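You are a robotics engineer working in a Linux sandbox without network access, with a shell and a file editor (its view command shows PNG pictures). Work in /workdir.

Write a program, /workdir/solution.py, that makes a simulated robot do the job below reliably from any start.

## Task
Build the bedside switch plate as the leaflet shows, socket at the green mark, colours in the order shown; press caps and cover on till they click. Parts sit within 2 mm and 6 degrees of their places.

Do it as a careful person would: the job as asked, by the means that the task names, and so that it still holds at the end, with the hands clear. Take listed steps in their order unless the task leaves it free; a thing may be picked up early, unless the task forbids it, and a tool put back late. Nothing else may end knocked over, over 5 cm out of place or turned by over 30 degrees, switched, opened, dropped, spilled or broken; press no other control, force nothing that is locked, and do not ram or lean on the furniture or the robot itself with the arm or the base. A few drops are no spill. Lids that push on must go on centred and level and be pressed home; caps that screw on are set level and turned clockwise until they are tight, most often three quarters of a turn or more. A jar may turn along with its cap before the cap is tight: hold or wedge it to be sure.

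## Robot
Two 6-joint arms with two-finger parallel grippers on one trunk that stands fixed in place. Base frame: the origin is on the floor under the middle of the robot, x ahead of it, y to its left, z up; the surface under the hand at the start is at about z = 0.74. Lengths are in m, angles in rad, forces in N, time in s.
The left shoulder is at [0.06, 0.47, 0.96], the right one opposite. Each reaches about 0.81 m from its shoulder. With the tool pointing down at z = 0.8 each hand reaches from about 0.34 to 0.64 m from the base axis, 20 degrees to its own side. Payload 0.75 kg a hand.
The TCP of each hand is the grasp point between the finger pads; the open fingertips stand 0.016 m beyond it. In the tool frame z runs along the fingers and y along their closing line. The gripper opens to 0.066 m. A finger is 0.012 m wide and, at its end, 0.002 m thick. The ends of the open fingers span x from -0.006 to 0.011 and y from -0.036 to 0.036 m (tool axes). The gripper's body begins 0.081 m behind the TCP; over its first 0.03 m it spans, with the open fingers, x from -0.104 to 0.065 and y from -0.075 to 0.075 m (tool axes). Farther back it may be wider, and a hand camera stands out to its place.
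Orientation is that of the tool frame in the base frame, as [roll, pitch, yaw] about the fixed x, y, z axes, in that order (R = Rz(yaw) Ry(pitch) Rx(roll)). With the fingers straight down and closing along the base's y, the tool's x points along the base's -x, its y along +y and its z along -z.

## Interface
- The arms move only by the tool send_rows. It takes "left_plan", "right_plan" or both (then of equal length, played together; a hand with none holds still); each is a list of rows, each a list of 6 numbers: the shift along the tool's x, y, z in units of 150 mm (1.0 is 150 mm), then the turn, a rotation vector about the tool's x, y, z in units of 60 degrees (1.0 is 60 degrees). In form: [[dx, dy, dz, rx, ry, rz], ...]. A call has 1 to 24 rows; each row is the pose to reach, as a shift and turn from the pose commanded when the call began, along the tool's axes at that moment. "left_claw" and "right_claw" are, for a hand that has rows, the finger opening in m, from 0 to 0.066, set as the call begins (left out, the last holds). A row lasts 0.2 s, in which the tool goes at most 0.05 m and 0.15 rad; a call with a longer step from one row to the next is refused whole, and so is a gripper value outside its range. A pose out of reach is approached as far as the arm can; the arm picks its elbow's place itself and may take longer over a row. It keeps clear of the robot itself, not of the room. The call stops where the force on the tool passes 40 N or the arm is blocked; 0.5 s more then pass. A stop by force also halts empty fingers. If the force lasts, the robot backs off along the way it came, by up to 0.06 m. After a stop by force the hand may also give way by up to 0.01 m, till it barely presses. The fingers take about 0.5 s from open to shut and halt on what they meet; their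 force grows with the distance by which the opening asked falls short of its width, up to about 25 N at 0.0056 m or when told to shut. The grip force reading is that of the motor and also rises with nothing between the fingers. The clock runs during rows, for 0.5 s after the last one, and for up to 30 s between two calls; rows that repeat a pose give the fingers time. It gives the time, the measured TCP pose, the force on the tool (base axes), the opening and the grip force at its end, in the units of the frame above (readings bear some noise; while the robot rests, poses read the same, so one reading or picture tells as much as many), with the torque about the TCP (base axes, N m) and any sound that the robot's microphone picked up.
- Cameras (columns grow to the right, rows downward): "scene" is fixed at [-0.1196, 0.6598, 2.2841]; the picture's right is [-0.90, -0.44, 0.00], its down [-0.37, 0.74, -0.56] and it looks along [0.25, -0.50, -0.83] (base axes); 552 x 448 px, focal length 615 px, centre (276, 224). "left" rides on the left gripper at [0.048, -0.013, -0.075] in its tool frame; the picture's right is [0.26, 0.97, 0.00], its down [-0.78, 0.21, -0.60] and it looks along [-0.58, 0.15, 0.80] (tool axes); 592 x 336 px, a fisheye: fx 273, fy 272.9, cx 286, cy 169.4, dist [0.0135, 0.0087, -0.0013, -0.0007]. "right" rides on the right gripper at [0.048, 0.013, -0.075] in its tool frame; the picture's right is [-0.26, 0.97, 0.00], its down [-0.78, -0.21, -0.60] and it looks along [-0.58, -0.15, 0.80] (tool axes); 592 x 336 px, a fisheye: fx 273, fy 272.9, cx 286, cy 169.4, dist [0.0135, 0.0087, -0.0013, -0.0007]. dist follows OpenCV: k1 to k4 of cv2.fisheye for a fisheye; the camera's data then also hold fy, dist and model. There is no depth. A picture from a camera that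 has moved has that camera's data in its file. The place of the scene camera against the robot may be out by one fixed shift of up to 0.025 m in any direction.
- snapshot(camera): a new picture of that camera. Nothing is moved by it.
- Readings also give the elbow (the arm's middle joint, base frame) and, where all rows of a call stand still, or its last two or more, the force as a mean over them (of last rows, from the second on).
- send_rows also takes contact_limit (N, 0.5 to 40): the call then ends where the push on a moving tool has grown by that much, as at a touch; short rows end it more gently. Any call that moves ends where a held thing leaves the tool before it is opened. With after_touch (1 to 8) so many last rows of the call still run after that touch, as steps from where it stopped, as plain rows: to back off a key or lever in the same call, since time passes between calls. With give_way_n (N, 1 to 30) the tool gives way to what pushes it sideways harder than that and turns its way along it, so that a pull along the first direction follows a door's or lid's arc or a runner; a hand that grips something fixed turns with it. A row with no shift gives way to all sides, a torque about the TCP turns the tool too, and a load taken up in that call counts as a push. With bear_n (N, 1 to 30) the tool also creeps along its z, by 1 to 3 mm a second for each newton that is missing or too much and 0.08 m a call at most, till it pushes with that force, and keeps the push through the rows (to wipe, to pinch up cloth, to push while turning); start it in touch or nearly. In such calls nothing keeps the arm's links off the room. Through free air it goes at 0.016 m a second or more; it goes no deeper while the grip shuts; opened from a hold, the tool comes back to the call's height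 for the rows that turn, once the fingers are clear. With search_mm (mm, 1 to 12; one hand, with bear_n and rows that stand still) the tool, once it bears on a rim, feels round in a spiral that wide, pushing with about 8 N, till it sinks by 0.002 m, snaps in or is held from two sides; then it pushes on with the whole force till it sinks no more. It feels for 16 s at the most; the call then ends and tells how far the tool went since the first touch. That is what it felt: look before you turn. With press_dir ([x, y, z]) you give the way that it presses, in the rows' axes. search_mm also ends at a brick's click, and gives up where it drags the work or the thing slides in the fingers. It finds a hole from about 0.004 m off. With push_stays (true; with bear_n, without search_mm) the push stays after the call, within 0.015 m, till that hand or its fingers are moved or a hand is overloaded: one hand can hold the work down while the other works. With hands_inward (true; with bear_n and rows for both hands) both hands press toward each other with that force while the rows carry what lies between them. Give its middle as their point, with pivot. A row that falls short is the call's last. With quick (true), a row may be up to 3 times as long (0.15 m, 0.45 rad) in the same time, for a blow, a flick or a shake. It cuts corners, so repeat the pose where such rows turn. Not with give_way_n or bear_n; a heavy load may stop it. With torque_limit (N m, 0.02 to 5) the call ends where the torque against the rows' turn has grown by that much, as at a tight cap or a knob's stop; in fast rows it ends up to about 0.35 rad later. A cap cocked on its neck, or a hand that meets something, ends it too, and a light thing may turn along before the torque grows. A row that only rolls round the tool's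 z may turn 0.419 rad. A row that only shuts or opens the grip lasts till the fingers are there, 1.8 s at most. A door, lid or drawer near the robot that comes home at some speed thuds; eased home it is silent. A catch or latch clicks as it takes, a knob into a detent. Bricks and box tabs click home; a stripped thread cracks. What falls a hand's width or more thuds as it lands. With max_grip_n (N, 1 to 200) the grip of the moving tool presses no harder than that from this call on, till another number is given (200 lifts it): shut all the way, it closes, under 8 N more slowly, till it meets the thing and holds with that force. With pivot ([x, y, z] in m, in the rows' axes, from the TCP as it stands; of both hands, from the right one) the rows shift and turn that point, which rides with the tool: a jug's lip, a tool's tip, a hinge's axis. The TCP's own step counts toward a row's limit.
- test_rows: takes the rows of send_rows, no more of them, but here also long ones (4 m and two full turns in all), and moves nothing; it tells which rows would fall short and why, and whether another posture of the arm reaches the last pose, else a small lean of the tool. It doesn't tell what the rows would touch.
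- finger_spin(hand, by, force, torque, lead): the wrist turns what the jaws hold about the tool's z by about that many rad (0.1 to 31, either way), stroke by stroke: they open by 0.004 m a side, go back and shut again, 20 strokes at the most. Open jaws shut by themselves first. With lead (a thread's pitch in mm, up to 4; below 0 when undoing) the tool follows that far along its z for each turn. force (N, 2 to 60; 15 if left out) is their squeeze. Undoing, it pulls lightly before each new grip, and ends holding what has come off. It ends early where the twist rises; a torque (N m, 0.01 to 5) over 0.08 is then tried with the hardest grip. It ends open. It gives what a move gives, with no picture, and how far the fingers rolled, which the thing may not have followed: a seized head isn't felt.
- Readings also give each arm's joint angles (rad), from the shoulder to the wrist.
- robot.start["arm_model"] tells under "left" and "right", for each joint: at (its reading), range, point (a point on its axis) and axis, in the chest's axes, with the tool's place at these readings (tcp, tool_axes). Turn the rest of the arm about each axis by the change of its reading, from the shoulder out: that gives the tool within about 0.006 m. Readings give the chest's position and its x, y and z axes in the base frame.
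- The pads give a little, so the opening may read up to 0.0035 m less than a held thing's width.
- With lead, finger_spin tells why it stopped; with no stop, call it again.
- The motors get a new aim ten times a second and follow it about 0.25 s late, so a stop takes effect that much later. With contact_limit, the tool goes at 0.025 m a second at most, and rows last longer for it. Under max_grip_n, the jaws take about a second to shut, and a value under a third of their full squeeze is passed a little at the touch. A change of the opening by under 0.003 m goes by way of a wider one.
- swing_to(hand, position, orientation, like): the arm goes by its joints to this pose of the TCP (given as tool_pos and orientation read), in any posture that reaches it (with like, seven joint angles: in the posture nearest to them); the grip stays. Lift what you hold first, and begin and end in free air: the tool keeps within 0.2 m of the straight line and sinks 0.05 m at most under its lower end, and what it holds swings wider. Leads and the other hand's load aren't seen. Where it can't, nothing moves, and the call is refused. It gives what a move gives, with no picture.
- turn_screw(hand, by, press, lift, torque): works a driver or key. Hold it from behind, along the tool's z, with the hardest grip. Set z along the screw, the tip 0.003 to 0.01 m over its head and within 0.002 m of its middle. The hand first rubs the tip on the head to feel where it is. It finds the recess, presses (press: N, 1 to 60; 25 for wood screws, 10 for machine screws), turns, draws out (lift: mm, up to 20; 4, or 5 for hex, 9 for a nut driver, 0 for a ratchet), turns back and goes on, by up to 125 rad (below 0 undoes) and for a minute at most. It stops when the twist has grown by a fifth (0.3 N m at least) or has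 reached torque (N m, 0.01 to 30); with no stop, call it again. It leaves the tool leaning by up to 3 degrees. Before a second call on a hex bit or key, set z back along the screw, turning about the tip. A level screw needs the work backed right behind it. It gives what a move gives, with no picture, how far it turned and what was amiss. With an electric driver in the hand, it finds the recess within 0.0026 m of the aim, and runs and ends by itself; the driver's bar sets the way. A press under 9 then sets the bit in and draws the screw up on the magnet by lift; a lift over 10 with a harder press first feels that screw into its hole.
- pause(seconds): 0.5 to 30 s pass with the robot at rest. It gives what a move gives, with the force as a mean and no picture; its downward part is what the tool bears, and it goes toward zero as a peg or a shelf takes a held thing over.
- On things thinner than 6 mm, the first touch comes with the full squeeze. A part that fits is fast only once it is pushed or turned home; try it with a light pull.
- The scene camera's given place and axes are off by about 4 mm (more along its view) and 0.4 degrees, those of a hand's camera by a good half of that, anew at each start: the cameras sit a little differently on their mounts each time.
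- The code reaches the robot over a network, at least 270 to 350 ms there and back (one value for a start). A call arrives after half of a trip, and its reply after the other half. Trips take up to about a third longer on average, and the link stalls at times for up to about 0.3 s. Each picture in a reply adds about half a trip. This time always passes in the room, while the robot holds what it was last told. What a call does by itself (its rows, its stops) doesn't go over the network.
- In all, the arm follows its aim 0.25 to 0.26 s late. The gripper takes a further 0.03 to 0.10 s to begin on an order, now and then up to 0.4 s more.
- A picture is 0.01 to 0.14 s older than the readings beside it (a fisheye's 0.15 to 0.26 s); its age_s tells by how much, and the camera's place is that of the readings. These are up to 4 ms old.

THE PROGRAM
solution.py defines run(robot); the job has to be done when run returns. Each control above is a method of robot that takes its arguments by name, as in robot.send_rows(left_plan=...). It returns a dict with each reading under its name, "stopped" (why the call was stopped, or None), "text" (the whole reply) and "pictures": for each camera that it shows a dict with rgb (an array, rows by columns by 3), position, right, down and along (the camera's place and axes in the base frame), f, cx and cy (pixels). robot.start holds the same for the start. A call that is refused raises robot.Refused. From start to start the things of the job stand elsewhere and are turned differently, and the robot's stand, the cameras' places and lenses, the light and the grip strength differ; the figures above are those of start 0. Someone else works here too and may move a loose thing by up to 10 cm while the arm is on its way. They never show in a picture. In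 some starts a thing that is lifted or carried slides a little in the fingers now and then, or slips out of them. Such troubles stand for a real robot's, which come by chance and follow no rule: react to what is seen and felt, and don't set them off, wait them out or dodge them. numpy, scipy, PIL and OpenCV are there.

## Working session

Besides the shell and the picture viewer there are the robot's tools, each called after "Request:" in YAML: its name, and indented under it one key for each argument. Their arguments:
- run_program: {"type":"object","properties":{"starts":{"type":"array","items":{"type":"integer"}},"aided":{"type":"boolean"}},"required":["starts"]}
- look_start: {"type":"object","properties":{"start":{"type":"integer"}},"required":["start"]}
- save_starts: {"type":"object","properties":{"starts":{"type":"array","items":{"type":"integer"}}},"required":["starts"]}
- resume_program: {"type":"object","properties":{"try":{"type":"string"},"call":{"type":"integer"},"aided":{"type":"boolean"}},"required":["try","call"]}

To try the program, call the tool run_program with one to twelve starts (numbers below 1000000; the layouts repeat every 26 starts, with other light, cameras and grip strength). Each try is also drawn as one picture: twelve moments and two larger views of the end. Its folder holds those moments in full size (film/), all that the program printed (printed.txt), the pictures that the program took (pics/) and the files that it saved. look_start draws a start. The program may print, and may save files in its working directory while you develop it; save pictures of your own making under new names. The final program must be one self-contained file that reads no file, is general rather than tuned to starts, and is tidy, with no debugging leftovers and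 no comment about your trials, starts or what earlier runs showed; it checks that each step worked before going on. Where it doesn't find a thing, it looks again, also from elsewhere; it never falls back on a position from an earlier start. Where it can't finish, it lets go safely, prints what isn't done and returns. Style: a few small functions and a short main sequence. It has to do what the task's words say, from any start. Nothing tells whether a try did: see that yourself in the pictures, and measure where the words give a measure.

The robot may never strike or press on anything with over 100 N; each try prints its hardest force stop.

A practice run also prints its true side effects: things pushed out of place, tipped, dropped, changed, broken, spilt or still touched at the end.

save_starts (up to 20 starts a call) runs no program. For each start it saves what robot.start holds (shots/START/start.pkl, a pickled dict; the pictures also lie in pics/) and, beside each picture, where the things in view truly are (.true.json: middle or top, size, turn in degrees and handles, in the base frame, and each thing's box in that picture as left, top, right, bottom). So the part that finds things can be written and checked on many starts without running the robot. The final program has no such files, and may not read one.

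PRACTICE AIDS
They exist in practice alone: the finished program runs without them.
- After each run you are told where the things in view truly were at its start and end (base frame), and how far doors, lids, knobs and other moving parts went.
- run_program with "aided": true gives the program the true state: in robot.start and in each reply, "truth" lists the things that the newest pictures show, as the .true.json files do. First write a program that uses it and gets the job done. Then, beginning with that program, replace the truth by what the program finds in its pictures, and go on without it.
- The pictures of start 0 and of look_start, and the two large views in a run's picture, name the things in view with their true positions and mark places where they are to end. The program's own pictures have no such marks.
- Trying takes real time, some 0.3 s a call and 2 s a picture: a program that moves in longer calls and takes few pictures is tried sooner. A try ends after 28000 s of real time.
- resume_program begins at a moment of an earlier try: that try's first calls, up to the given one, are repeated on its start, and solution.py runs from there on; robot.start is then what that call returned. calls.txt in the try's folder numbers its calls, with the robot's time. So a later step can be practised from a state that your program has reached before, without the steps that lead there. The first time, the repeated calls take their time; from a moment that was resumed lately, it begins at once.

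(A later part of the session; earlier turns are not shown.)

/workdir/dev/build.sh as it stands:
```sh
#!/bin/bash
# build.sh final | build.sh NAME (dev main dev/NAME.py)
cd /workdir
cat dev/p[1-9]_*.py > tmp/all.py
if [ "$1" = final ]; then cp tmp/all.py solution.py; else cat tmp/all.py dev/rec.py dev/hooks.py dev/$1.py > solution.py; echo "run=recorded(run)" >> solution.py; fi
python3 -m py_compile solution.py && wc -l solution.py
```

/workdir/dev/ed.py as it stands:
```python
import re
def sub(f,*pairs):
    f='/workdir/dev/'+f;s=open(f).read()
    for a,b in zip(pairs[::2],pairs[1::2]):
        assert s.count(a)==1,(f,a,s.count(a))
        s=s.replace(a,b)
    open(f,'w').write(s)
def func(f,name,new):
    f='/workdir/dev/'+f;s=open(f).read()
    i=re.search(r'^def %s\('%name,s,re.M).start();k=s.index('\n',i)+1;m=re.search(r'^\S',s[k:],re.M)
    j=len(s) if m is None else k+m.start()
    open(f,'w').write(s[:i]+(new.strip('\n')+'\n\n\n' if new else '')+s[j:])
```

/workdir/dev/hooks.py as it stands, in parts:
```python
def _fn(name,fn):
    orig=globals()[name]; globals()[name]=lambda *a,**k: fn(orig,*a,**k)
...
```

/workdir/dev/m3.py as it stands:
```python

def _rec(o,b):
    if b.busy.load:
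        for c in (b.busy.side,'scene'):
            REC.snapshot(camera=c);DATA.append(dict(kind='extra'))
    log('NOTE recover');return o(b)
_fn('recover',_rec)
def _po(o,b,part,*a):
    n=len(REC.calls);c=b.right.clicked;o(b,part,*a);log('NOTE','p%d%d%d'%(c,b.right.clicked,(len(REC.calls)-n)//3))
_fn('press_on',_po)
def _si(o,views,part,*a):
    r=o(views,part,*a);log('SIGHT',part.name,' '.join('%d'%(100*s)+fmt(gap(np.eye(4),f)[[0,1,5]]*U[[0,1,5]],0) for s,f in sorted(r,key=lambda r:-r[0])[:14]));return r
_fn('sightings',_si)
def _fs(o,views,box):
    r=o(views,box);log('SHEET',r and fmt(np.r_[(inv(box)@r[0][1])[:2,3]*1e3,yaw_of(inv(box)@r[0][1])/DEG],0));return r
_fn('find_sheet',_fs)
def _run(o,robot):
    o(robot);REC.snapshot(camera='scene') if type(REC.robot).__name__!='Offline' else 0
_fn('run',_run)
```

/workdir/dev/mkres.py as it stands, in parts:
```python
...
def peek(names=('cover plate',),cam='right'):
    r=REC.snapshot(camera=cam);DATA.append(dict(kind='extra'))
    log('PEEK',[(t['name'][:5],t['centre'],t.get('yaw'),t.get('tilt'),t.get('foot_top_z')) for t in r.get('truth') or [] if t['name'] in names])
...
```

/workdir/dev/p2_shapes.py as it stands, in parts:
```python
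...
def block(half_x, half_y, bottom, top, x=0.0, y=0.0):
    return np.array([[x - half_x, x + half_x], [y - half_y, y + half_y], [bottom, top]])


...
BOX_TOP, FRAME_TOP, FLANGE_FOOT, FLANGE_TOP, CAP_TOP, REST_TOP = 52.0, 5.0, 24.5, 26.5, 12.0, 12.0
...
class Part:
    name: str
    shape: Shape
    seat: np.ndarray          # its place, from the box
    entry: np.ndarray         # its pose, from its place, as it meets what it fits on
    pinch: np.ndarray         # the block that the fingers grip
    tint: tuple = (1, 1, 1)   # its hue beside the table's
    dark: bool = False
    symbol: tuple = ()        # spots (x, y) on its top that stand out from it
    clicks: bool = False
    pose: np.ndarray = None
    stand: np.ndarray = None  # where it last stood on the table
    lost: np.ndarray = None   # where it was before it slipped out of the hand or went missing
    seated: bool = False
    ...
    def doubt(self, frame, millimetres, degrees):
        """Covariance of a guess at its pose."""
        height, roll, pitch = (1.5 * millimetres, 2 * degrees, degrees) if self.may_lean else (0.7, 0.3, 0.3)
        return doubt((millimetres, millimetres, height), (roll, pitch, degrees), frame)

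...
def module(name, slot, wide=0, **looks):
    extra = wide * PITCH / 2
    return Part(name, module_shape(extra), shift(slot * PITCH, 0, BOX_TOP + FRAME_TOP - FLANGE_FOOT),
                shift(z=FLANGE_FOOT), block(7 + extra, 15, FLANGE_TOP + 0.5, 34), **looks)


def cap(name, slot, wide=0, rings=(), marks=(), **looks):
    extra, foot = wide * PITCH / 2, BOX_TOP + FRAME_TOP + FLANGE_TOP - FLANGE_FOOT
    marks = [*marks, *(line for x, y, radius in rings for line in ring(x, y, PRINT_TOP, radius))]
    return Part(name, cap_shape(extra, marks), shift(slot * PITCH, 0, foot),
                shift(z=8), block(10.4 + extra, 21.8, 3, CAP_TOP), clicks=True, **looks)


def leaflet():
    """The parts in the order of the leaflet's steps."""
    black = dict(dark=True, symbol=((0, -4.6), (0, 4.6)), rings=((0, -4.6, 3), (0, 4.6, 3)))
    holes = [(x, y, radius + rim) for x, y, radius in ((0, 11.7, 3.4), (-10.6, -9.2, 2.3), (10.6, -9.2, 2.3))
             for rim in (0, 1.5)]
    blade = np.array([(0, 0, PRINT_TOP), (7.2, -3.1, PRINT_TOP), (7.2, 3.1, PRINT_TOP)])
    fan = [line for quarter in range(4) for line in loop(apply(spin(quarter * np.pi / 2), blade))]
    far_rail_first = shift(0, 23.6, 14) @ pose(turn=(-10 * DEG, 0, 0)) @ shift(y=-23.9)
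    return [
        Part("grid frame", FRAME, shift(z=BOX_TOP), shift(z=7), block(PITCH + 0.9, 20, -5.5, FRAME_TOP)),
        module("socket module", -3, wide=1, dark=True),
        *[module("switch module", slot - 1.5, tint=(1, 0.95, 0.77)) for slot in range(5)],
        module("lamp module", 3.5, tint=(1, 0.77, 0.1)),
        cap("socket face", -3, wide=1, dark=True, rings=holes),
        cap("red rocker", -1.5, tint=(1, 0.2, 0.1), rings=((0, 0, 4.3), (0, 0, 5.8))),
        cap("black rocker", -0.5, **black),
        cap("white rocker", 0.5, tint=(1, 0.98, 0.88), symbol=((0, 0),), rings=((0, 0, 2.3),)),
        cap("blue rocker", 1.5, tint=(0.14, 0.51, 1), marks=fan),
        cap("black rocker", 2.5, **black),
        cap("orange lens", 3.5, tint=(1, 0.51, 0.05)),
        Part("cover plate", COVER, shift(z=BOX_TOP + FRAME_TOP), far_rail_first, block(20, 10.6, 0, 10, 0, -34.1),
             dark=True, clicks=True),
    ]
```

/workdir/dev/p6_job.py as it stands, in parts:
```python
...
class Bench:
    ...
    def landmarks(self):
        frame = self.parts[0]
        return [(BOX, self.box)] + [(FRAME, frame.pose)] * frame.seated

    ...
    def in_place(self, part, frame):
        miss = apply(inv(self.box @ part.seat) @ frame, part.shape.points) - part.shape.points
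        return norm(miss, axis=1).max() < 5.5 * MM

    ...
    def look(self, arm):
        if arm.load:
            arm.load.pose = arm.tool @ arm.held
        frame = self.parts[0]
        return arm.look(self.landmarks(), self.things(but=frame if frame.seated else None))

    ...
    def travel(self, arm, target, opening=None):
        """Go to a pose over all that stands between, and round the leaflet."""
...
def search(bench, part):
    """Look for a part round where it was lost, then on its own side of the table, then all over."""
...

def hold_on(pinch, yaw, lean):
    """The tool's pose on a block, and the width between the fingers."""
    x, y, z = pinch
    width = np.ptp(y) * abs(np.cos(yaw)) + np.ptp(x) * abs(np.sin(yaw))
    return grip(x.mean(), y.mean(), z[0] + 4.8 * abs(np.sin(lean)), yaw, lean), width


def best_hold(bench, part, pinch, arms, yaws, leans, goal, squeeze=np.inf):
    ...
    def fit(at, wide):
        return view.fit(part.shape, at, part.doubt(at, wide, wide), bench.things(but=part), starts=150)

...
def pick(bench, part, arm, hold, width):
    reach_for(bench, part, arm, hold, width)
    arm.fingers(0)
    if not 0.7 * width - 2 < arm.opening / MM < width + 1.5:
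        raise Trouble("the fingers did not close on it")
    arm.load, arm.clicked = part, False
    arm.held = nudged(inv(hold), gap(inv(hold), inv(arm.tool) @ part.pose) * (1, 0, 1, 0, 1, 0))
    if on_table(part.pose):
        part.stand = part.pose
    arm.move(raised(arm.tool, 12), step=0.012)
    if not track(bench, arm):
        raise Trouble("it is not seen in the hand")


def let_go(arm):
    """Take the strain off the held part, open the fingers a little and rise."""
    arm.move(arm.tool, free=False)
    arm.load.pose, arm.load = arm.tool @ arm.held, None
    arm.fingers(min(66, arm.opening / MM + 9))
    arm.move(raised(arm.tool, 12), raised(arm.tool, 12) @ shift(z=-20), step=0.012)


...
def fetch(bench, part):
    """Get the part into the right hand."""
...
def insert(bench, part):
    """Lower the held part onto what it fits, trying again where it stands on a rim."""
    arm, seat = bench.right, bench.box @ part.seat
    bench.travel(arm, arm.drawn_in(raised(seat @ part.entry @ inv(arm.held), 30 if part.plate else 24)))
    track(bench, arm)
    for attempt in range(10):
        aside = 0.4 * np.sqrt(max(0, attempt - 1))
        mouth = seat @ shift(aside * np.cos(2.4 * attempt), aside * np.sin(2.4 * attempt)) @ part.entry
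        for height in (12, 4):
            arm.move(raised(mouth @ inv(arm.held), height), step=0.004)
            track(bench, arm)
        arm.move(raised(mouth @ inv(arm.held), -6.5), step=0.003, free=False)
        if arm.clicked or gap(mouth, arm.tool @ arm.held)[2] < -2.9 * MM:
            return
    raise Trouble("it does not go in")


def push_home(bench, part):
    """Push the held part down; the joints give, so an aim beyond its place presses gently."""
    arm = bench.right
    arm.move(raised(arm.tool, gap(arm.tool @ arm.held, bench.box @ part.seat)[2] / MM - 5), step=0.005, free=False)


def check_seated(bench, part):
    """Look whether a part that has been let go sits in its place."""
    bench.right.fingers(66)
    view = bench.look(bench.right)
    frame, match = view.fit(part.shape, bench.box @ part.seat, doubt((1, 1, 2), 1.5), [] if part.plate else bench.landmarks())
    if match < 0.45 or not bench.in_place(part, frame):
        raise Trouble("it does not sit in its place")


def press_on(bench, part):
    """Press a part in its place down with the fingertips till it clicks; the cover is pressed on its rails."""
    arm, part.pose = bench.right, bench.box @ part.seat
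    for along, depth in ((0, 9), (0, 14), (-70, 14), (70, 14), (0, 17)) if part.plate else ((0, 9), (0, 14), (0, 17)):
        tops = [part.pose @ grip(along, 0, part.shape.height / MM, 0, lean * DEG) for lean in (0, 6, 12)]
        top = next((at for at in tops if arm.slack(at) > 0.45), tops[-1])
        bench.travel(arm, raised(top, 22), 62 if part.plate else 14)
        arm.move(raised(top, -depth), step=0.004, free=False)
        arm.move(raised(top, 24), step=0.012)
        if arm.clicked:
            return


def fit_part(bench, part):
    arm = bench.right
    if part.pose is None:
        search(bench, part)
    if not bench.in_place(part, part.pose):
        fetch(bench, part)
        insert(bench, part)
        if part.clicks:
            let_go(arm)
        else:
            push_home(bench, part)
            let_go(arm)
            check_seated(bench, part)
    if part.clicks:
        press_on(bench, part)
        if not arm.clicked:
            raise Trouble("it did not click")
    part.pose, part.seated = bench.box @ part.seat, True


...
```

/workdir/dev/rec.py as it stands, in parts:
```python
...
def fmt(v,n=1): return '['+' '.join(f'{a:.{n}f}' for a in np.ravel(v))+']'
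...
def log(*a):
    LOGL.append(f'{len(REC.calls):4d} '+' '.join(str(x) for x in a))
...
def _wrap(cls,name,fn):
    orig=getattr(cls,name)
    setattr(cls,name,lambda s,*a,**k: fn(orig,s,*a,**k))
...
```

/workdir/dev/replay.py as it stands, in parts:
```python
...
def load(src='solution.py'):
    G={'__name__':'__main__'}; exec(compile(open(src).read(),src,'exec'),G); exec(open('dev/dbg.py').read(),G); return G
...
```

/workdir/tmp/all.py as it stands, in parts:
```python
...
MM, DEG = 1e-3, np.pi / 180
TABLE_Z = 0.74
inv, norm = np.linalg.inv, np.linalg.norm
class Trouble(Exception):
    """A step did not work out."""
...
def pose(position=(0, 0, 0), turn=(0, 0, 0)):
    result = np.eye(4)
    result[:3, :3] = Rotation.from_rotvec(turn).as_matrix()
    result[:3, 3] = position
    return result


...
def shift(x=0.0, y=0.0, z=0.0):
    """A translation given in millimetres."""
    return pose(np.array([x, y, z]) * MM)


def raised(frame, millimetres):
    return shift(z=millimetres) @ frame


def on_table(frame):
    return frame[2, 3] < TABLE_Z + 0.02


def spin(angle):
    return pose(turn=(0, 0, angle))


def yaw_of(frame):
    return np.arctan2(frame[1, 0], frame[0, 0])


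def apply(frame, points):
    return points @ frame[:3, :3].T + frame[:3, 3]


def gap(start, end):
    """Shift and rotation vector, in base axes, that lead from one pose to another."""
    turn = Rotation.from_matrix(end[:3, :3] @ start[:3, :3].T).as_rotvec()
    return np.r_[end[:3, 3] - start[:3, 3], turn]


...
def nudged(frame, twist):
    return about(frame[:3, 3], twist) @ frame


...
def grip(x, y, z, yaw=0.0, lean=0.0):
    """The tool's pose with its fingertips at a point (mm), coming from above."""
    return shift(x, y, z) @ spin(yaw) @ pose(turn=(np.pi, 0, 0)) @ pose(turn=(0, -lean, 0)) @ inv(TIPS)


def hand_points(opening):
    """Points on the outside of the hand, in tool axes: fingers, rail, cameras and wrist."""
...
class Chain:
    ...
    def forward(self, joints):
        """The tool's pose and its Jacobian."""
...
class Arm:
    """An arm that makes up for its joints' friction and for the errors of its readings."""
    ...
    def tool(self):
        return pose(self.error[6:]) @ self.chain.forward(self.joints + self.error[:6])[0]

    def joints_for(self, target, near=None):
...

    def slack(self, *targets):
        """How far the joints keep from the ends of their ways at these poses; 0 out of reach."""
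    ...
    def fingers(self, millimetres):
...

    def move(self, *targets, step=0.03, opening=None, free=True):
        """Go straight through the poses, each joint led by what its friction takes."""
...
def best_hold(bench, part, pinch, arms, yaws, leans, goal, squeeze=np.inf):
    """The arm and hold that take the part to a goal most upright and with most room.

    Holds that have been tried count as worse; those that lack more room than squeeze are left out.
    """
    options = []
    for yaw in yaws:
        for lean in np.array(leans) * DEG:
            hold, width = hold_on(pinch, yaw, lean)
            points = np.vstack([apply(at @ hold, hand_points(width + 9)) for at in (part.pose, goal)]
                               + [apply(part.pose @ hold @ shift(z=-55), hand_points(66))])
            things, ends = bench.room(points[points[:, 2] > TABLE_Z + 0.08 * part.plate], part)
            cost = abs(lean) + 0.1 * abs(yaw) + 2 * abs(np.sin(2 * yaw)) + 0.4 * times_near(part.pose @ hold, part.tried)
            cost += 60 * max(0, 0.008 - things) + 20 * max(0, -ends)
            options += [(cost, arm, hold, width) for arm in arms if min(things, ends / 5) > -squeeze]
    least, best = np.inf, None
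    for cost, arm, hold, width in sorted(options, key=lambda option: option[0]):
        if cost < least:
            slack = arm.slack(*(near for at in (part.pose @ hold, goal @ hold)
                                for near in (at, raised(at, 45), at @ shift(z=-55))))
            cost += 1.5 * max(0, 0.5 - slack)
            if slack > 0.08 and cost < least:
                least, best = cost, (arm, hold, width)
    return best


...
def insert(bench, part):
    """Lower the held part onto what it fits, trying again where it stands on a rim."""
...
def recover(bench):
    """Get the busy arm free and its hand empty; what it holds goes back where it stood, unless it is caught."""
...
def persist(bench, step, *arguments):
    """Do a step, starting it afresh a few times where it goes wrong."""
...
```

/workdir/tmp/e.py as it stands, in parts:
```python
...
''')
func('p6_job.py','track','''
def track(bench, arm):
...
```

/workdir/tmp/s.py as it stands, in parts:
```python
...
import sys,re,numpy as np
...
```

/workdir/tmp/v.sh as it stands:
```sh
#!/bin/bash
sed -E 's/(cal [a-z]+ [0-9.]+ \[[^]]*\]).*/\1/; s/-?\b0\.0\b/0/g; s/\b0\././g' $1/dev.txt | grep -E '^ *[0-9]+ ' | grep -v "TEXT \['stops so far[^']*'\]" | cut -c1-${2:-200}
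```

Request:
resume_program:
  try: "017_start62"
  call: 480
  aided: true

```text
start 62: the program ran to its end; ended at 941 s after 33 calls; force stops 0; side effects: none; picture: runs/018_start62/film.png
truly, at the start (base frame, m): grid frame middle [0.306, -0.079, 0.754], turned -80.0 degrees; wide socket module middle [0.524, 0.079, 0.757], turned -96.0 degrees; pilot lamp module middle [0.456, 0.057, 0.757], turned -101.0 degrees; switch module middle [0.443, 0.008, 0.757], turned -78.0 degrees; switch module middle [0.37, 0.075, 0.757], turned -111.0 degrees; switch module middle [0.303, 0.071, 0.757], turned -94.0 degrees; switch module middle [0.419, 0.193, 0.757], turned -92.0 degrees; switch module middle [0.61, 0.043, 0.757], turned -120.0 degrees; socket face middle [0.5, -0.458, 0.746], turned -98.0 degrees; orange lens middle [0.427, -0.433, 0.746], turned -83.0 degrees; red rocker middle [0.413, -0.496, 0.746], turned -119.0 degrees; black rocker middle [0.504, -0.368, 0.746], turned -98.0 degrees; white rocker middle [0.323, -0.505, 0.746], turned -90.0 degrees; blue rocker middle [0.597, -0.567, 0.746], turned -84.0 degrees; black rocker middle [0.406, -0.39, 0.746], turned -89.0 degrees; cover plate middle [0.302, -0.339, 0.757], turned -87.0 degrees
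truly, at the end (base frame, m): grid frame middle [0.485, -0.19, 0.794], turned -90.0 degrees; wide socket module middle [0.485, -0.123, 0.79], turned -90.0 degrees; pilot lamp module middle [0.486, -0.267, 0.79], turned -90.0 degrees; switch module middle [0.486, -0.223, 0.79], turned -90.0 degrees; switch module middle [0.485, -0.201, 0.79], turned -90.0 degrees; switch module middle [0.486, -0.245, 0.79], turned -90.0 degrees; switch module middle [0.485, -0.179, 0.79], turned -90.0 degrees; switch module middle [0.486, -0.157, 0.79], turned -90.0 degrees; socket face middle [0.485, -0.123, 0.805], turned -90.0 degrees; orange lens middle [0.486, -0.267, 0.805], turned -90.0 degrees; red rocker middle [0.486, -0.157, 0.805], turned -89.0 degrees; black rocker middle [0.486, -0.245, 0.805], turned -89.0 degrees; white rocker middle [0.485, -0.201, 0.805], turned -90.0 degrees; blue rocker middle [0.486, -0.223, 0.805], turned -89.0 degrees; black rocker middle [0.485, -0.179, 0.805], turned -90.0 degrees; cover plate middle [0.485, -0.19, 0.802], turned -90.0 degrees
```

```bash
cd /workdir && cut -c1-200 runs/018_start62/dev.txt | paste - - | sed 's/  */ /g' | head -20; tmp/v.sh runs/017_start62 130 | grep ' cal ' | awk '$1>=480 && $1<=516'; python3 - <<'EOF'
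import pickle
st,calls=pickle.load(open(f'runs/017_start62/log.pkl','rb'))
for i in range(496,511):
    r=calls[i-1][2];print(i,r['t'],len(calls[i-1][1]['right_plan']),r['right_opening'],r['right_grasp_force'],r['right_moment'])
EOF
```

```text
 6 call 487	 7 PEEK [('white', [0.486, -0.201, 0.805], -90.0, 0, [0.799, 0.811]), ('cover', [0.486, -0.189, 0.813], -90.0, 10, [0.799, 0.826])]
 8 call 488	 9 PEEK [('white', [0.484, -0.202, 0.805], -90.0, 0, [0.799, 0.811]), ('cover', [0.484, -0.191, 0.821], -90.0, 11, [0.806, 0.835])]
 10 call 490	 11 PEEK [('white', [0.484, -0.202, 0.805], -90.0, 0, [0.799, 0.811]), ('cover', [0.485, -0.189, 0.819], -90.0, 11, [0.801, 0.837])]
 12 call 492	 13 PEEK [('white', [0.484, -0.202, 0.805], -90.0, 0, [0.799, 0.811]), ('cover', [0.486, -0.189, 0.813], -90.0, 11, [0.796, 0.83])]
 14 call 493	 15 PEEK [('white', [0.484, -0.202, 0.805], -90.0, 0, [0.799, 0.811]), ('cover', [0.486, -0.189, 0.813], -90.0, 10, [0.796, 0.829])]
 16 call 494	 17 PEEK [('white', [0.485, -0.201, 0.805], -90.0, 0, [0.799, 0.811]), ('cover', [0.485, -0.19, 0.803], -90.0, 0, [0.798, 0.808])]
 18 call 495	 19 PEEK [('white', [0.485, -0.201, 0.805], -90.0, 0, [0.799, 0.811]), ('cover', [0.485, -0.19, 0.803], -90.0, 0, [0.798, 0.808])]
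 20 call 496	 21 PEEK [('white', [0.485, -0.201, 0.805], -90.0, 0, [0.799, 0.811]), ('cover', [0.485, -0.19, 0.803], -90.0, 0, [0.798, 0.808])]
 22 TEXT ['heard: snap']	 22 call 497
 23 PEEK [('white', [0.485, -0.201, 0.805], -90.0, 0, [0.799, 0.811]), ('cover', [0.485, -0.19, 0.802], -90.0, 0, [0.797, 0.807])]	 24 call 498
 25 PEEK [('white', [0.485, -0.201, 0.805], -90.0, 0, [0.799, 0.811]), ('cover', [0.485, -0.19, 0.802], -90.0, 0, [0.797, 0.807])]	 26 call 499
 27 PEEK [('white', [0.485, -0.201, 0.805], -90.0, 0, [0.799, 0.811]), ('cover', [0.485, -0.19, 0.802], -90.0, 0, [0.797, 0.807])]	 28 call 500
 29 PEEK [('white', [0.485, -0.201, 0.805], -90.0, 0, [0.799, 0.811]), ('cover', [0.485, -0.19, 0.802], -90.0, 0, [0.797, 0.807])]	 30 call 501
 31 PEEK [('white', [0.485, -0.201, 0.805], -90.0, 0, [0.799, 0.811]), ('cover', [0.485, -0.19, 0.802], -90.0, 0, [0.797, 0.807])]	 32 call 502
 33 PEEK [('white', [0.485, -0.201, 0.805], -90.0, 0, [0.799, 0.811]), ('cover', [0.485, -0.19, 0.802], -90.0, 0, [0.797, 0.807])]	
 480 cal right .84 [.6 .2 .6 -.1 .2 0]
 482 cal right .99 [.4 .5 .9 .1 0 .1]
 484 cal right .96 [1.2 .2 -.6 .1 -.2 0]
 486 cal right .95 [-.1 0 0 0 0 .1]
 489 cal right .91 [.1 .1 .1 0 0 0]
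 491 cal right .97 [.1 -.1 -.1 0 0 0]
 515 cal right .82 [-1.5 .8 1.4 .2 .3 .1]
496 923.1 5 0.0619 0.1 [-0.16, 0.3, 0.0]
497 926.1 10 0.0615 0.0 [-0.28, -0.35, -0.11]
498 928.1 6 0.0627 2.6 [0.35, -0.39, 0.01]
499 929.8 4 0.0628 3.3 [0.09, -0.49, 0.05]
500 932.8 11 0.0613 0.0 [-0.39, -0.33, -0.1]
501 934.9 6 0.0619 0.0 [0.15, -0.32, 0.03]
502 936.9 6 0.0619 0.0 [0.33, -0.2, 0.03]
503 939.8 10 0.0616 0.0 [-0.29, -0.06, -0.01]
504 941.8 6 0.0619 0.1 [0.31, -0.16, -0.01]
505 944.5 9 0.0619 0.1 [-0.12, 0.37, -0.07]
506 947.3 10 0.0616 0.1 [-0.24, 0.09, -0.13]
507 949.4 6 0.0619 0.0 [0.18, -0.29, 0.03]
508 951.5 6 0.0619 0.1 [0.23, -0.18, 0.03]
509 954.5 11 0.0625 1.6 [-0.37, 0.98, 0.06]
510 956.8 7 0.0619 0.0 [0.15, -0.32, 0.06]
```

```bash
cd /workdir && dev/build.sh m3 >/dev/null; cat > tmp/t10.py <<'EOF'
import sys;sys.path.insert(0,'dev')
from data import *
st,calls=pickle.load(open('runs/017_start61/log.pkl','rb'))
arm=Arm(NS(start=st),'left')
print(fmt(arm.chain.pivots,3),fmt(arm.chain.limits,2),fmt(arm.chain.zero,2))
for e in np.arange(0,.6,.1):
    j=np.array([0,0,e,0,0,0.]);t,J=arm.chain.forward(j);w=t[:3,3]-t[:3,2]*norm(arm.chain.home[:3,3]-arm.chain.pivots[4]);print('%.1f %.4f'%(e,norm(w-arm.chain.pivots[1])),end=' | ')
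print(norm(arm.chain.home[:3,3]-arm.chain.pivots[4]))
for lean in (40,50,55,60,65):
    ok=[]
    for r in range(650,800,2):
        g=grip(60+r,470,740+23,np.pi,lean*DEG)
        j=arm.joints_for(g)
        ok.append((r,arm.slack(g,raised(g,45),g@shift(z=-55))>.08,j is not None,j))
    a=[o for o in ok if o[2]][-1]
    print(lean,[o[0] for o in ok if o[1]][-1:],a[0],fmt(a[3],2),'low %.0f'%((apply(g,hand_points(66))[:,2].min()-.74)*1e3))
EOF
python3 tmp/t10.py; python3 tmp/s.py runs/017_start61 | tail -3 | cut -c1-300; tmp/v.sh runs/017_start64 130 | grep -v ' cal ' | awk '$1>=80 && $1<=125' | head -50
```

```text
[0.060 0.470 0.912 0.060 0.470 0.960 0.204 0.236 1.095 0.305 0.072 1.147 0.356 -0.011 1.172 0.355 -0.009 1.068] [-3.05 3.05 -1.82 1.22 0.03 3.11 -3.05 3.05 -1.83 2.20 -3.05 3.05] [1.02 0.92 0.39 -0.00 1.85 1.02]
0.0 0.6029 | 0.1 0.6051 | 0.2 0.6058 | 0.3 0.6050 | 0.4 0.6027 | 0.5 0.5988 | 0.1997282904347803
40 [726] 728 [-0.00 1.21 0.63 0.00 0.61 -0.00] low 20
50 [] 746 [-0.00 1.21 0.73 0.00 0.34 -0.00] low 20
55 [] 752 [-0.00 1.21 0.77 0.00 0.20 -0.00] low 17
60 [] 756 [-0.00 1.22 0.82 0.01 0.06 -0.01] low 8
65 [] 756 [-0.00 1.22 0.88 -0.00 -0.09 0.00] low -0
119 sockeM r50 l76 l71 t75[-2,0,1,0,2,0] t78
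134 sockeM r0 l66 l66 t67 t69 t64 t70 t64 t68 c77
160 switcM l25 !!it is not where it was seen l14[2,-2,0,0,0,5] {recover} SURVEY(13) SURVEY(14) !!no hand reaches it {recover} SURVEY(13) SURVEY(14) !!no hand reaches it {recover} SURVEY(13) SURVEY(14) !!no hand reaches it {recover} SURVEY(13) SURVEY(14) !!no hand reaches it {recover} SURVEY(13) SURV
  80 check_seated .92 [-.8 .5 1.7 -.2 -.3 0]
  80 PICK socket module left [544 98 740 -0 0 -76] z [.079 -.333 -.940] 44.10000000000001
  81 move r [417.6 -386.2 876.6] miss [.9 1.6 4.0 .1 -.4 .3] F [15 4 -2] o65.9
  82 move l [539.4 119.2 828.9] miss [4.2 -.7 3.0 -.3 -.8 -.2] F [-22 14 1] o65.9
  83 TROUBLE it is not where it was seen
  83 locate .38 [-3.7 48.1 -.3 .2 -.1 74.1]
  83 NOTE recover
  85 move l [543.8 121.1 865.1] miss [-1.6 1.4 -9.9 .6 .6 .2] F [-2 1 -8] o65.9
  87 move l [289.4 231.6 926.6] miss [1.1 .2 1.9 -.1 0 -.2] F [11 -10 -2] o65.9
  88 move r [438.5 47.9 920.7] miss [0 1.2 1.6 .2 .3 .4] F [-14 -28 -4] o65.9
  90 move r [494.6 47.8 918.6] miss [.9 -1.2 -.9 .2 .1 -.4] F [-15 -25 0] o65.9
  91 SIGHT socket module 23[589 56 -79] 19[622 -2 -113]
  91 SURVEY 14s socket m[589 56 -79]; switch m[482 190 -107]; switch m[548 177 -110]; switch m[465 29 -99]; switch m[466 90 -106];
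  91 PICK socket module left [589 56 739 0 -0 -79] z [.255 -.516 -.817] 53.985366923858834
  92 move r [417.6 -386.2 876.6] miss [-.2 .6 2.6 0 -.8 .2] F [14 3 -2] o65.9
  93 move l [571.5 91.3 821.4] miss [-1.2 0 -5.1 .4 .4 0] F [-18 10 4] o65.9
  94 locate .72 [-.6 -.5 .8 .1 -.6 .8]
  95 move l [579.4 74.1 793.4] miss [-.8 -.6 -.7 .1 .2 0] F [-21 14 4] o62.9
  96 locate .70 [-.1 -.1 .4 .1 .1 0]
  97 move l [584.5 63.7 777.6] miss [-1.2 -.4 -1.4 0 .2 0] F [-23 17 5] o62.9
  99 move l [583.2 62.8 787.9] miss [-3.3 2.0 -11.6 .7 1.0 -.1] F [10 -8 -7] o43.5
 100 track .36 [3.2 1.2 -.7 -.9 -.1 .8]
 100 TROUBLE it is not seen in the hand
 102 NOTE recover
 104 move l [579.8 64.8 812.2] miss [-2.4 2.1 -11.5 .8 1.1 0] F [15 -10 -7] o43.5
 106 move l [584.6 63.5 787.9] miss [-2.4 1.6 -5.1 .4 .5 -.1] F [-7 4 5] o43.5
 107 track .31 [0 0 .3 -.1 0 .1]
 108 move l [584.6 63.5 772.9] miss [1.4 -.9 3.4 -.1 -.3 0] F [-16 10 8] o43.5
 109 move l [586.0 62.6 776.3] miss [.2 0 .3 0 -.1 .1] F [-13 8 2] o43.5
 111 move l [581.0 72.7 805.1] miss [-2.3 2.1 -13.0 .7 .8 -.1] F [14 -9 -7] o52.4
 111 PICK socket module left [588 57 741 -0 -1 -78] z [.648 -.042 -.760] 53.914656245740176
 112 move l [543.6 60.0 819.0] miss [-2.1 .8 -5.6 .5 .5 0] F [7 -9 -6] o65.6
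 113 locate .75 [6.2 3.4 -.2 .3 .3 11.6]
 113 TROUBLE out of the left arm's reach
 113 NOTE recover
 115 move l [542.4 57.2 850.2] miss [-2.1 1.3 -11.3 .8 .9 -.2] F [0 0 -7] o65.6
 116 PICK socket module left [593 52 740 0 -1 -67] z [.237 -.527 -.816] 44.10000000000001
 117 move l [576.3 87.3 822.4] miss [.3 1.0 -3.1 .4 .3 .1] F [6 -3 4] o65.6
 118 locate .74 [.2 -1.8 .6 -.2 -.5 -.1]
 119 move l [583.1 68.4 794.3] miss [-.8 -1.4 -1.8 .3 .5 .1] F [-24 15 5] o53.5
 120 locate .71 [.2 -.2 -.1 .1 -.1 .2]
 121 move l [587.6 57.5 778.0] miss [.8 2.3 -.2 .4 -.3 0] F [-25 17 4] o53.5
 123 move l [589.2 58.7 790.1] miss [-1.9 1.5 -11.8 .4 .4 -.1] F [23 -17 -8] o42.9
 124 track .60 [.4 -.4 .5 -.7 -.4 -.5]
 125 move l [408.4 -30.7 788.8] miss [.2 .8 1.5 -.2 -.1 -.2] F [-2 3 4] o42.9
```

```bash
cd /workdir/dev && python3 - <<'EOF'
from ed import *
sub('p2_shapes.py',
"    far_rail_first = shift(0, 23.6, 14) @ pose(turn=(-10 * DEG, 0, 0)) @ shift(y=-23.9)\n",
"    corner_first = shift(2.5, -21.9, 23) @ pose(turn=(-10 * DEG, 3 * DEG, 0)) @ shift(y=23.9)\n",
"far_rail_first, block(20, 10.6, 0, 10, 0, -34.1),\n             dark=True, clicks=True)","corner_first, (-3.5, -3.9, 0),\n             block(20, 10.6, 0, 10, 0, -34.1), dark=True, clicks=True)",
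"    pinch: np.ndarray ","    stroke: tuple             # its last way in the fingers once it has entered (mm)\n    pinch: np.ndarray ",
"shift(z=FLANGE_FOOT), block","shift(z=FLANGE_FOOT), (0, 0, -23.5), block",
"shift(z=8), block","shift(z=8), (0, 0, 0), block",
"shift(z=7), block","shift(z=7), (0, 0, -7), block")
func('p6_job.py','push_home','')
func('p6_job.py','hold_on','''
def hold_on(pinch, yaw, lean):
    """The tool's pose on a block, and the width between the fingers; a far reach takes only the near end."""
    (x, y, _), size, heading = pinch.mean(1), np.ptp(pinch[:2], axis=1), np.array([np.cos(yaw), np.sin(yaw)])
    short = (lean > 42 * DEG) * (size @ np.abs(heading) / 2 - 7)
    return shift(*short * heading) @ grip(x, y, pinch[2, 0] + 4.8 * abs(np.sin(lean)), yaw, lean), size[::-1] @ np.abs(heading)
''')
func('p6_job.py','fit_part','''
def fit_part(bench, part):
    if part.pose is None:
        search(bench, part)
    if not bench.in_place(part, part.pose):
        fetch(bench, part)
        insert(bench, part)
        let_go(bench.right)
        if part.plate or not part.clicks:
            check_seated(bench, part)
    if part.clicks:
        press_on(bench, part)
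        if not bench.right.clicked:
            raise Trouble("it did not click")
    part.pose, part.seated = bench.box @ part.seat, True
''')
func('p6_job.py','check_seated','''
def check_seated(bench, part):
    """Look whether a part that has been let go sits in its place."""
    part.pose = bench.box @ part.seat
    bench.right.fingers(66)
    view = bench.look(bench.right)
    fits = [view.fit(part.shape, part.pose, doubt(*wide, bench.box), [] if part.plate else bench.landmarks(), starts=200)
            for wide in [((1, 1, 2), 1.5)] + [((2, 2, 5), (8, 2, 1))] * part.plate]
    frame, match = max(fits, key=lambda fit: fit[1])
    if match < 0.45 or not bench.in_place(part, frame):
        raise Trouble("it does not sit in its place")
''')
sub('p6_job.py',
'''< -2.9 * MM:
            return
''','''< -2.9 * MM:
            if any(part.stroke):
                arm.move(shift(*seat[:3, :3] @ part.stroke) @ arm.tool, step=0.004, free=False)
            return
''',
'''    arm.held = nudged(inv(hold), gap(inv(hold), inv(arm.tool) @ part.pose) * (1, 0, 1, 0, 1, 0))
''','''    squared = spin((yaw_of(hold) + np.pi / 4) % (np.pi / 2) - np.pi / 4)
    arm.held = nudged(inv(hold), gap(inv(hold), inv(arm.tool) @ part.pose) * (1, 0, 1, 0, 1, 0)) @ squared
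''',
"bench.travel(arm, raised(top, 22), 62 if part.plate else 14)","bench.travel(arm, raised(top, 22), opening)",
"arm.move(raised(top, 24), step=0.012)\n        if","arm.move(raised(top, 24), step=0.012, opening=opening + 4)\n        if",
"arm, part.pose = bench.right, bench.box @ part.seat\n","arm, opening, part.pose = bench.right, 62 if part.plate else 14, bench.box @ part.seat\n")
EOF
cd ..; cat > tmp/b2.py <<'EOF'
def body(b):
    p=b.right.load
    def mv(o,s,*a,**k):
        o(s,*a,**k)
        if not k.get('free',True): peek(('cover plate','white rocker'))
    _wrap(Arm,'move',mv)
    insert(b,p);let_go(b.right);check_seated(b,p);press_on(b,p)
EOF
python3 dev/mkres.py 017_start62 480 tmp/b2.py
```

```text
1355 solution.py
```

Request:
resume_program:
  try: "017_start62"
  call: 480
  aided: true

```text
start 62: the program ran to its end; ended at 928 s after 22 calls; force stops 0; side effects: none; picture: runs/019_start62/film.png
truly, at the start (base frame, m): grid frame middle [0.306, -0.079, 0.754], turned -80.0 degrees; wide socket module middle [0.524, 0.079, 0.757], turned -96.0 degrees; pilot lamp module middle [0.456, 0.057, 0.757], turned -101.0 degrees; switch module middle [0.443, 0.008, 0.757], turned -78.0 degrees; switch module middle [0.37, 0.075, 0.757], turned -111.0 degrees; switch module middle [0.303, 0.071, 0.757], turned -94.0 degrees; switch module middle [0.419, 0.193, 0.757], turned -92.0 degrees; switch module middle [0.61, 0.043, 0.757], turned -120.0 degrees; socket face middle [0.5, -0.458, 0.746], turned -98.0 degrees; orange lens middle [0.427, -0.433, 0.746], turned -83.0 degrees; red rocker middle [0.413, -0.496, 0.746], turned -119.0 degrees; black rocker middle [0.504, -0.368, 0.746], turned -98.0 degrees; white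 rocker middle [0.323, -0.505, 0.746], turned -90.0 degrees; blue rocker middle [0.597, -0.567, 0.746], turned -84.0 degrees; black rocker middle [0.406, -0.39, 0.746], turned -89.0 degrees; cover plate middle [0.302, -0.339, 0.757], turned -87.0 degrees
truly, at the end (base frame, m): grid frame middle [0.486, -0.19, 0.794], turned -90.0 degrees; switch module middle [0.486, -0.223, 0.79], turned -90.0 degrees; socket face middle [0.485, -0.123, 0.805], turned -90.0 degrees; orange lens middle [0.485, -0.267, 0.805], turned -91.0 degrees; red rocker middle [0.485, -0.157, 0.805], turned -90.0 degrees; black rocker middle [0.486, -0.245, 0.805], turned -90.0 degrees; white rocker middle [0.485, -0.201, 0.805], turned -90.0 degrees; blue rocker middle [0.486, -0.223, 0.805], turned -90.0 degrees; black rocker middle [0.485, -0.179, 0.805], turned -90.0 degrees; cover plate middle [0.485, -0.19, 0.802], turned -90.0 degrees; blue dispenser pump head middle [0.405, 0.32, 0.896], slid to -0.0 (shut 0.0, open 0.011); leaflet middle [0.677, -0.273, 0.873], turned -99.0 degrees; blue dispenser pump middle [0.405, 0.325, 0.811], turned -90.0 degrees; brass thumb nut middle [0.295, 0.32, 0.747], turned 90.0 degrees; frame rest middle [0.306, -0.079, 0.746], turned -80.0 degrees; black dispenser pump head middle [0.475, 0.32, 0.896], slid to -0.0 (shut 0.0, open 0.011)
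truly, parts that move: blue dispenser pump head slides from 0 (shut) to 11 (open) mm: -0 at the start, -0 to -0 on the way, -0 at the end; black dispenser pump head slides from 0 (shut) to 11 (open) mm: -0 at the start, -0 to -0 on the way, -0 at the end
```

```bash
cd /workdir && tmp/v.sh runs/019_start62 160 | grep -v ' cal ' | head -40
```

```text
   3 move r [453.5 -188.4 868.7] miss [-1.3 -2.1 -3.2 -.3 .2 -.1] F [-4 -2 3] o21.0
   4 track .88 [.1 -.1 -.1 -.4 -.1 0]
   5 move r [453.5 -188.3 850.6] miss [1.1 1.1 -.6 -.2 .3 .2] F [3 3 4] o21.0
   6 track .86 [-.2 -.5 -.1 -.1 0 -.1]
   7 move r [454.0 -188.6 842.6] miss [.1 .6 .4 .3 -.1 .2] F [3 3 5] o21.0
   8 track .81 [.2 .3 .3 0 0 0]
   9 move r [453.6 -188.5 831.9] miss [.5 .2 2.6 .2 -.3 0] F [4 2 7] o21.0
  10 PEEK [('white', [.486, -.201, .805], -90.0, 0, [.799, .811]), ('cover', [.489, -.193, .817], -90.0, 10, [.799, .835])]
  11 move r [450.3 -184.7 834.5] miss [.2 -.8 -2.8 .1 0 0] F [17 9 -3] o21.0
  12 PEEK [('white', [.485, -.201, .805], -90.0, 0, [.799, .812]), ('cover', [.485, -.191, .814], -90.0, 9, [.799, .83])]
  13 move r [450.5 -185.5 831.7] miss [.4 0 .1 0 -.3 .1] F [-4 -2 -2] o21.0
  14 PEEK [('white', [.485, -.201, .805], -90.0, 0, [.799, .811]), ('cover', [.486, -.191, .814], -90.0, 9, [.799, .83])]
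  16 move r [453.7 -186.7 863.5] miss [-.7 -.9 -4.4 -.5 .2 0] F [-2 -2 -8] o30.0
  18 check_seated .66 [-1.1 -.5 2.0 .3 -.5 0]
  19 move r [481.5 -185.5 845.6] miss [.9 .1 .8 .4 -.3 -.1] F [-11 -8 1] o61.9
  20 TEXT ['heard: snap']
  20 move r [481.5 -185.5 814.6] miss [.2 -.3 9.9 .1 -.3 -.2] F [5 3 20] o61.3
  21 PEEK [('white', [.485, -.201, .805], -90.0, 0, [.799, .811]), ('cover', [.485, -.19, .802], -90.0, 0, [.797, .807])]
  22 move r [481.5 -185.5 847.6] miss [.9 -.4 -.8 0 .1 0] F [-3 -2 -8] o66.0
  22 NOTE p011
```

```bash
cd /workdir && cat > tmp/b3.py <<'EOF'
SAB=[(0,5,0),(0,-5,0),(-15,-15,3),(2,16,0),(6,0,0)]
def body(b):
    p=b.right.load;arm=b.right
    def lg(o,arm):
        if SAB and not on_table(arm.tool@arm.held):
            x,y,a=SAB.pop(0);log('NOTE sab',x,y,a)
            arm.move(raised(arm.tool,18),b.box@p.seat@shift(x,y,21)@spin(a*DEG)@inv(arm.held),step=.01)
        o(arm);peek()
    _fn('let_go',lg)
    insert(b,p);let_go(arm)
    try: check_seated(b,p)
    except Trouble: pass
    recover(b)
    persist(b,fit_part,p)
EOF
python3 dev/mkres.py 017_start62 480 tmp/b3.py
```

```text
1362 solution.py
```

Request:
resume_program:
  try: "017_start62"
  call: 480
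  aided: true

```text
start 62: the program ran to its end; ended at 1380 s after 196 calls; force stops 0; side effects: none; picture: runs/020_start62/film.png
truly, at the start (base frame, m): grid frame middle [0.306, -0.079, 0.754], turned -80.0 degrees; wide socket module middle [0.524, 0.079, 0.757], turned -96.0 degrees; pilot lamp module middle [0.456, 0.057, 0.757], turned -101.0 degrees; switch module middle [0.443, 0.008, 0.757], turned -78.0 degrees; switch module middle [0.37, 0.075, 0.757], turned -111.0 degrees; switch module middle [0.303, 0.071, 0.757], turned -94.0 degrees; switch module middle [0.419, 0.193, 0.757], turned -92.0 degrees; switch module middle [0.61, 0.043, 0.757], turned -120.0 degrees; socket face middle [0.5, -0.458, 0.746], turned -98.0 degrees; orange lens middle [0.427, -0.433, 0.746], turned -83.0 degrees; red rocker middle [0.413, -0.496, 0.746], turned -119.0 degrees; black rocker middle [0.504, -0.368, 0.746], turned -98.0 degrees; white rocker middle [0.323, -0.505, 0.746], turned -90.0 degrees; blue rocker middle [0.597, -0.567, 0.746], turned -84.0 degrees; black rocker middle [0.406, -0.39, 0.746], turned -89.0 degrees; cover plate middle [0.302, -0.339, 0.757], turned -87.0 degrees
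truly, at the end (base frame, m): grid frame middle [0.485, -0.189, 0.794], turned -90.0 degrees; wide socket module middle [0.485, -0.123, 0.79], turned -90.0 degrees; socket face middle [0.485, -0.123, 0.805], turned -90.0 degrees; orange lens middle [0.484, -0.267, 0.805], turned -90.0 degrees; red rocker middle [0.485, -0.156, 0.805], turned -90.0 degrees; black rocker middle [0.485, -0.245, 0.805], turned -90.0 degrees; white rocker middle [0.485, -0.201, 0.805], turned -90.0 degrees; blue rocker middle [0.485, -0.223, 0.805], turned -90.0 degrees; black rocker middle [0.485, -0.178, 0.805], turned -90.0 degrees; cover plate middle [0.502, -0.192, 0.812], turned -90.0 degrees; blue dispenser pump head middle [0.405, 0.32, 0.896], slid to -0.0 (shut 0.0, open 0.011); blue dispenser pump middle [0.405, 0.325, 0.811], turned -90.0 degrees; brass thumb nut middle [0.295, 0.32, 0.747], turned 90.0 degrees; leaflet middle [0.677, -0.273, 0.873], turned -99.0 degrees; frame rest middle [0.304, -0.075, 0.746], turned -94.0 degrees; black dispenser pump head middle [0.475, 0.32, 0.896], slid to -0.0 (shut 0.0, open 0.011)
truly, parts that move: blue dispenser pump head slides from 0 (shut) to 11 (open) mm: -0 at the start, -0 to -0 on the way, -0 at the end; black dispenser pump head slides from 0 (shut) to 11 (open) mm: -0 at the start, -0 to -0 on the way, -0 at the end; green dispenser pump head slides from 0 (shut) to 11 (open) mm: -0 at the start, -0 to -0 on the way, -0 at the end
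EXC Trouble('it does not sit in its place')
```

```bash
cd /workdir && tmp/v.sh runs/020_start62 130 | grep -v ' cal \| move \| track\|SURVEY' | head -70
```

```text
  10 NOTE sab 0 5 0
  15 PEEK [('cover', [.49, -.193, .813], -90.0, 13, [.795, .832])]
  17 TROUBLE it does not sit in its place
  17 check_seated .57 [-.9 2.8 12.8 -15.4 -.3 0]
  17 NOTE recover
  28 SIGHT cover plate 26[484 -191 -92] 26[484 -191 -92] 24[483 -220 -92] 23[485 -161 -91] 21[489 -137 -92] 19[465 -174 -92] 19[46
  28 PICK cover plate right [484 -191 810 -9 12 -92] z [-.230 .032 -.973] 21.200000000000003
  30 locate .85 [.5 1.0 .8 -.2 .2 .3]
  32 locate .82 [.3 0 -.2 .1 .1 0]
  44 NOTE sab 0 -5 0
  49 PEEK [('cover', [.478, -.191, .811], -90.0, 14, [.795, .826])]
  51 TROUBLE it does not sit in its place
  51 check_seated .66 [1.1 -4.7 8.3 13.6 .9 .6]
  51 NOTE recover
  62 SIGHT cover plate 34[475 -189 -91] 34[475 -189 -91] 30[476 -181 -92] 26[474 -219 -92] 24[474 -216 -92] 23[475 -160 -92] 19[47
  62 PICK cover plate right [475 -189 807 11 -11 -91] z [.235 -.001 -.972] 21.200000000000003
  64 locate .80 [2.1 .3 1.2 0 0 .1]
  66 locate .86 [.1 -.6 -.2 .4 -.2 -.2]
  78 NOTE sab -15 -15 3
  83 PEEK [('cover', [.431, -.169, .78], -92.0, 56, [.74, .82])]
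  85 TROUBLE it does not sit in its place
  85 check_seated .55 [-3.1 -1.1 -12.4 -2.7 -1.2 -1.8]
  85 NOTE recover
  96 SIGHT cover plate 33[433 -166 -85] 22[434 -175 -86] 22[486 -156 -93]
  96 PICK cover plate right [433 -166 775 42 -48 -85] z [.838 -.073 -.540] 21.200000000000003
  98 locate .73 [-6.2 3.9 .2 -1.6 1.9 -.3]
 100 locate .80 [3.2 -1.9 2.1 .5 -1.0 -.5]
 101 TROUBLE the hand is blocked
 101 NOTE recover
 102 TEXT ["right hand out of reach, approached as far as the arm can: row 1 (row 1: the arm can't take that pose from this postur
 102 TROUBLE the right arm stopped: out of reach
 102 NOTE recover
 113 SIGHT cover plate 
 133 SIGHT cover plate 
 153 SIGHT cover plate 19[427 -161 -94] 19[172 329 -92] 19[427 -142 -94] 19[424 -140 -94]
 153 PICK cover plate right [427 -161 750 -24 19 -94] z [-.458 -.028 -.888] 21.200000000000003
 156 locate .71 [.4 2.5 -2.9 -9.5 1.9 4.2]
 157 TROUBLE the hand is blocked
 157 NOTE recover
 160 PICK cover plate right [427 -162 746 -29 29 -89] z [-.596 .018 -.803] 21.200000000000003
 162 TROUBLE it is not where it was seen
 162 locate .59 [2.7 -2.4 24.2 3.1 -.7 .6]
 162 NOTE recover
 173 SIGHT cover plate 33[396 -158 -92] 33[396 -158 -92] 33[396 -158 -92] 21[391 -153 -92] 19[393 -153 -90]
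 173 PICK cover plate right [396 -158 750 10 -10 -92] z [.217 -.002 -.976] 21.200000000000003
 175 locate .83 [-1.2 .2 -.3 -.1 .1 .5]
 177 locate .84 [.1 -.2 .4 .4 -.1 -.3]
 189 NOTE sab 2 16 0
 194 PEEK [('cover', [.502, -.192, .812], -90.0, 16, [.791, .832])]
 196 TROUBLE it does not sit in its place
 196 check_seated .46 [1.6 2.0 -.9 18.8 0 -.2]
 196 Traceback (most recent call last):
```

```bash
cd /workdir/dev && python3 - <<'EOF'
from ed import *
sub('p6_job.py',
'''            options += [(cost, arm, hold, width) for arm in arms if min(things, ends / 5) > -squeeze]
''','''            if width < 60 and min(things, ends / 5) > -squeeze and points[:, 2].min() > TABLE_Z - 0.008:
                options += [(cost, arm, hold, width) for arm in arms]
''')
EOF
cd ..; dev/build.sh m3; seq 0 19|xargs -P2 -n2 python3 tmp/dry.py 2>&1 | cut -c1-150 | head -24; cp tmp/all.py tmp/sol_021.py
```

```text
1334 solution.py
2 21s cl29@6 16 r0 l15 r0 r4 l0 r0 l0 r0 l0 r0 l25 r0 l10 r0 r0 r0 r0 r0 r24 r0 r0 r0 []
0 21s cl50@1 16 r0 l40 r0 l0 r0 r12 l5 r0 l5 r0 l5 r0 r25 r0 r0 r0 r0 r12 r8 r0 r0 r0 []
1 21s cl20@8 16 r0 l45 r0 r8 l0 r0 l0 r0 l0 r0 l0 r0 l20 r0 r12 r4 r0 r0 r0 r0 r0 r0 []
3 24s cl62@1 16 r0 l50 r12 r25 r4 l30 r0 l20 r0 l20 r0 l20 r0 l35 r0 r12 r0 r0 r0 r16 r0 r0 r0 []
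4 22s cl39@6 16 r0 l15 r0 r12 r12 l0 r0 l0 r0 l45 r0 r30 r0 r0 r0 r0 r8 r8 r0 r0 r0 []
6 23s cl24@12 16 r0 l40 r0 r12 l0 r0 l0 r0 l0 r0 l0 r0 r30 r0 r0 r12 r0 r0 r25 r0 r0 r0 r0 []
5 21s cl55@8 16 r0 l0 r0 r12 l0 r0 l5 r0 l5 r0 l5 r0 r30 r0 r0 r0 r0 r4 r4 r0 r0 r0 []
7 22s cl22@12 16 r0 l30 r0 r4 l0 r0 l0 r0 l0 r0 l25 r0 l30 r0 r0 r0 r0 r0 r8 r0 r0 r0 []
8 23s cl16@6 16 r0 l0 r0 r8 l0 r0 l0 r0 l0 r0 l45 r0 r35 r0 r4 r4 r0 r0 r12 r0 r0 r0 []
10 20s cl13@12 16 r0 l15 r0 r12 r12 r8 l5 r0 l35 r0 l0 r0 r0 r0 r0 r0 r10 r0 r0 r0 r0 []
9 22s cl40@10 16 r0 l50 r0 r8 l0 r0 l0 r0 l0 r0 l25 r0 r35 r0 r0 r12 r0 r12 r0 r0 r0 r0 []
11 22s cl26@8 16 r0 l40 r0 r8 l0 r0 l10 r0 l5 r0 l30 r0 r20 r0 r12 r0 r0 r12 r0 r0 r0 r0 []
12 25s cl25@8 16 r0 l20 r12 r25 r4 l25 r0 l20 r0 l25 r0 l20 r0 l45 r0 r25 r12 r0 r0 r4 r0 r0 r0 r0 []
14 27s cl4@12 16 r0 l40 r0 l20 r0 r8 l0 r0 l0 r0 l0 r0 r40 r0 r15 r0 r0 r0 r4 r0 r0 r0 r0 r0 []
13 20s cl42@10 16 r0 l10 r0 r12 l0 r0 l0 r0 l0 r0 l0 r0 l30 r0 r0 r0 r0 r4 r24 r0 r0 r0 []
15 21s cl21@10 16 r0 l25 r0 r8 l0 r0 l5 r0 l5 r0 l5 r0 l35 r0 r4 r0 r12 r0 r0 r0 r0 r0 []
16 19s cl22@8 16 r0 l15 r0 r8 r12 l10 r0 l5 r0 l10 r0 r25 r0 r0 r0 r0 r0 r24 r0 r0 r0 []
18 19s cl26@8 16 r0 l35 r0 r0 l0 r0 l0 r0 l0 r0 l0 r0 r12 r0 r8 r0 r0 r0 r0 r0 r0 []
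17 21s cl43@10 16 r0 l20 r0 r0 l0 r0 l0 r0 l0 r0 l0 r0 r25 r0 r0 r0 r0 r12 r0 r0 r0 r0 []
19 20s cl34@8 16 r0 l15 r0 r12 l0 r0 l0 r0 l0 r0 l30 r0 r25 r0 r0 r4 r0 r0 r8 r0 r0 r0 []
```

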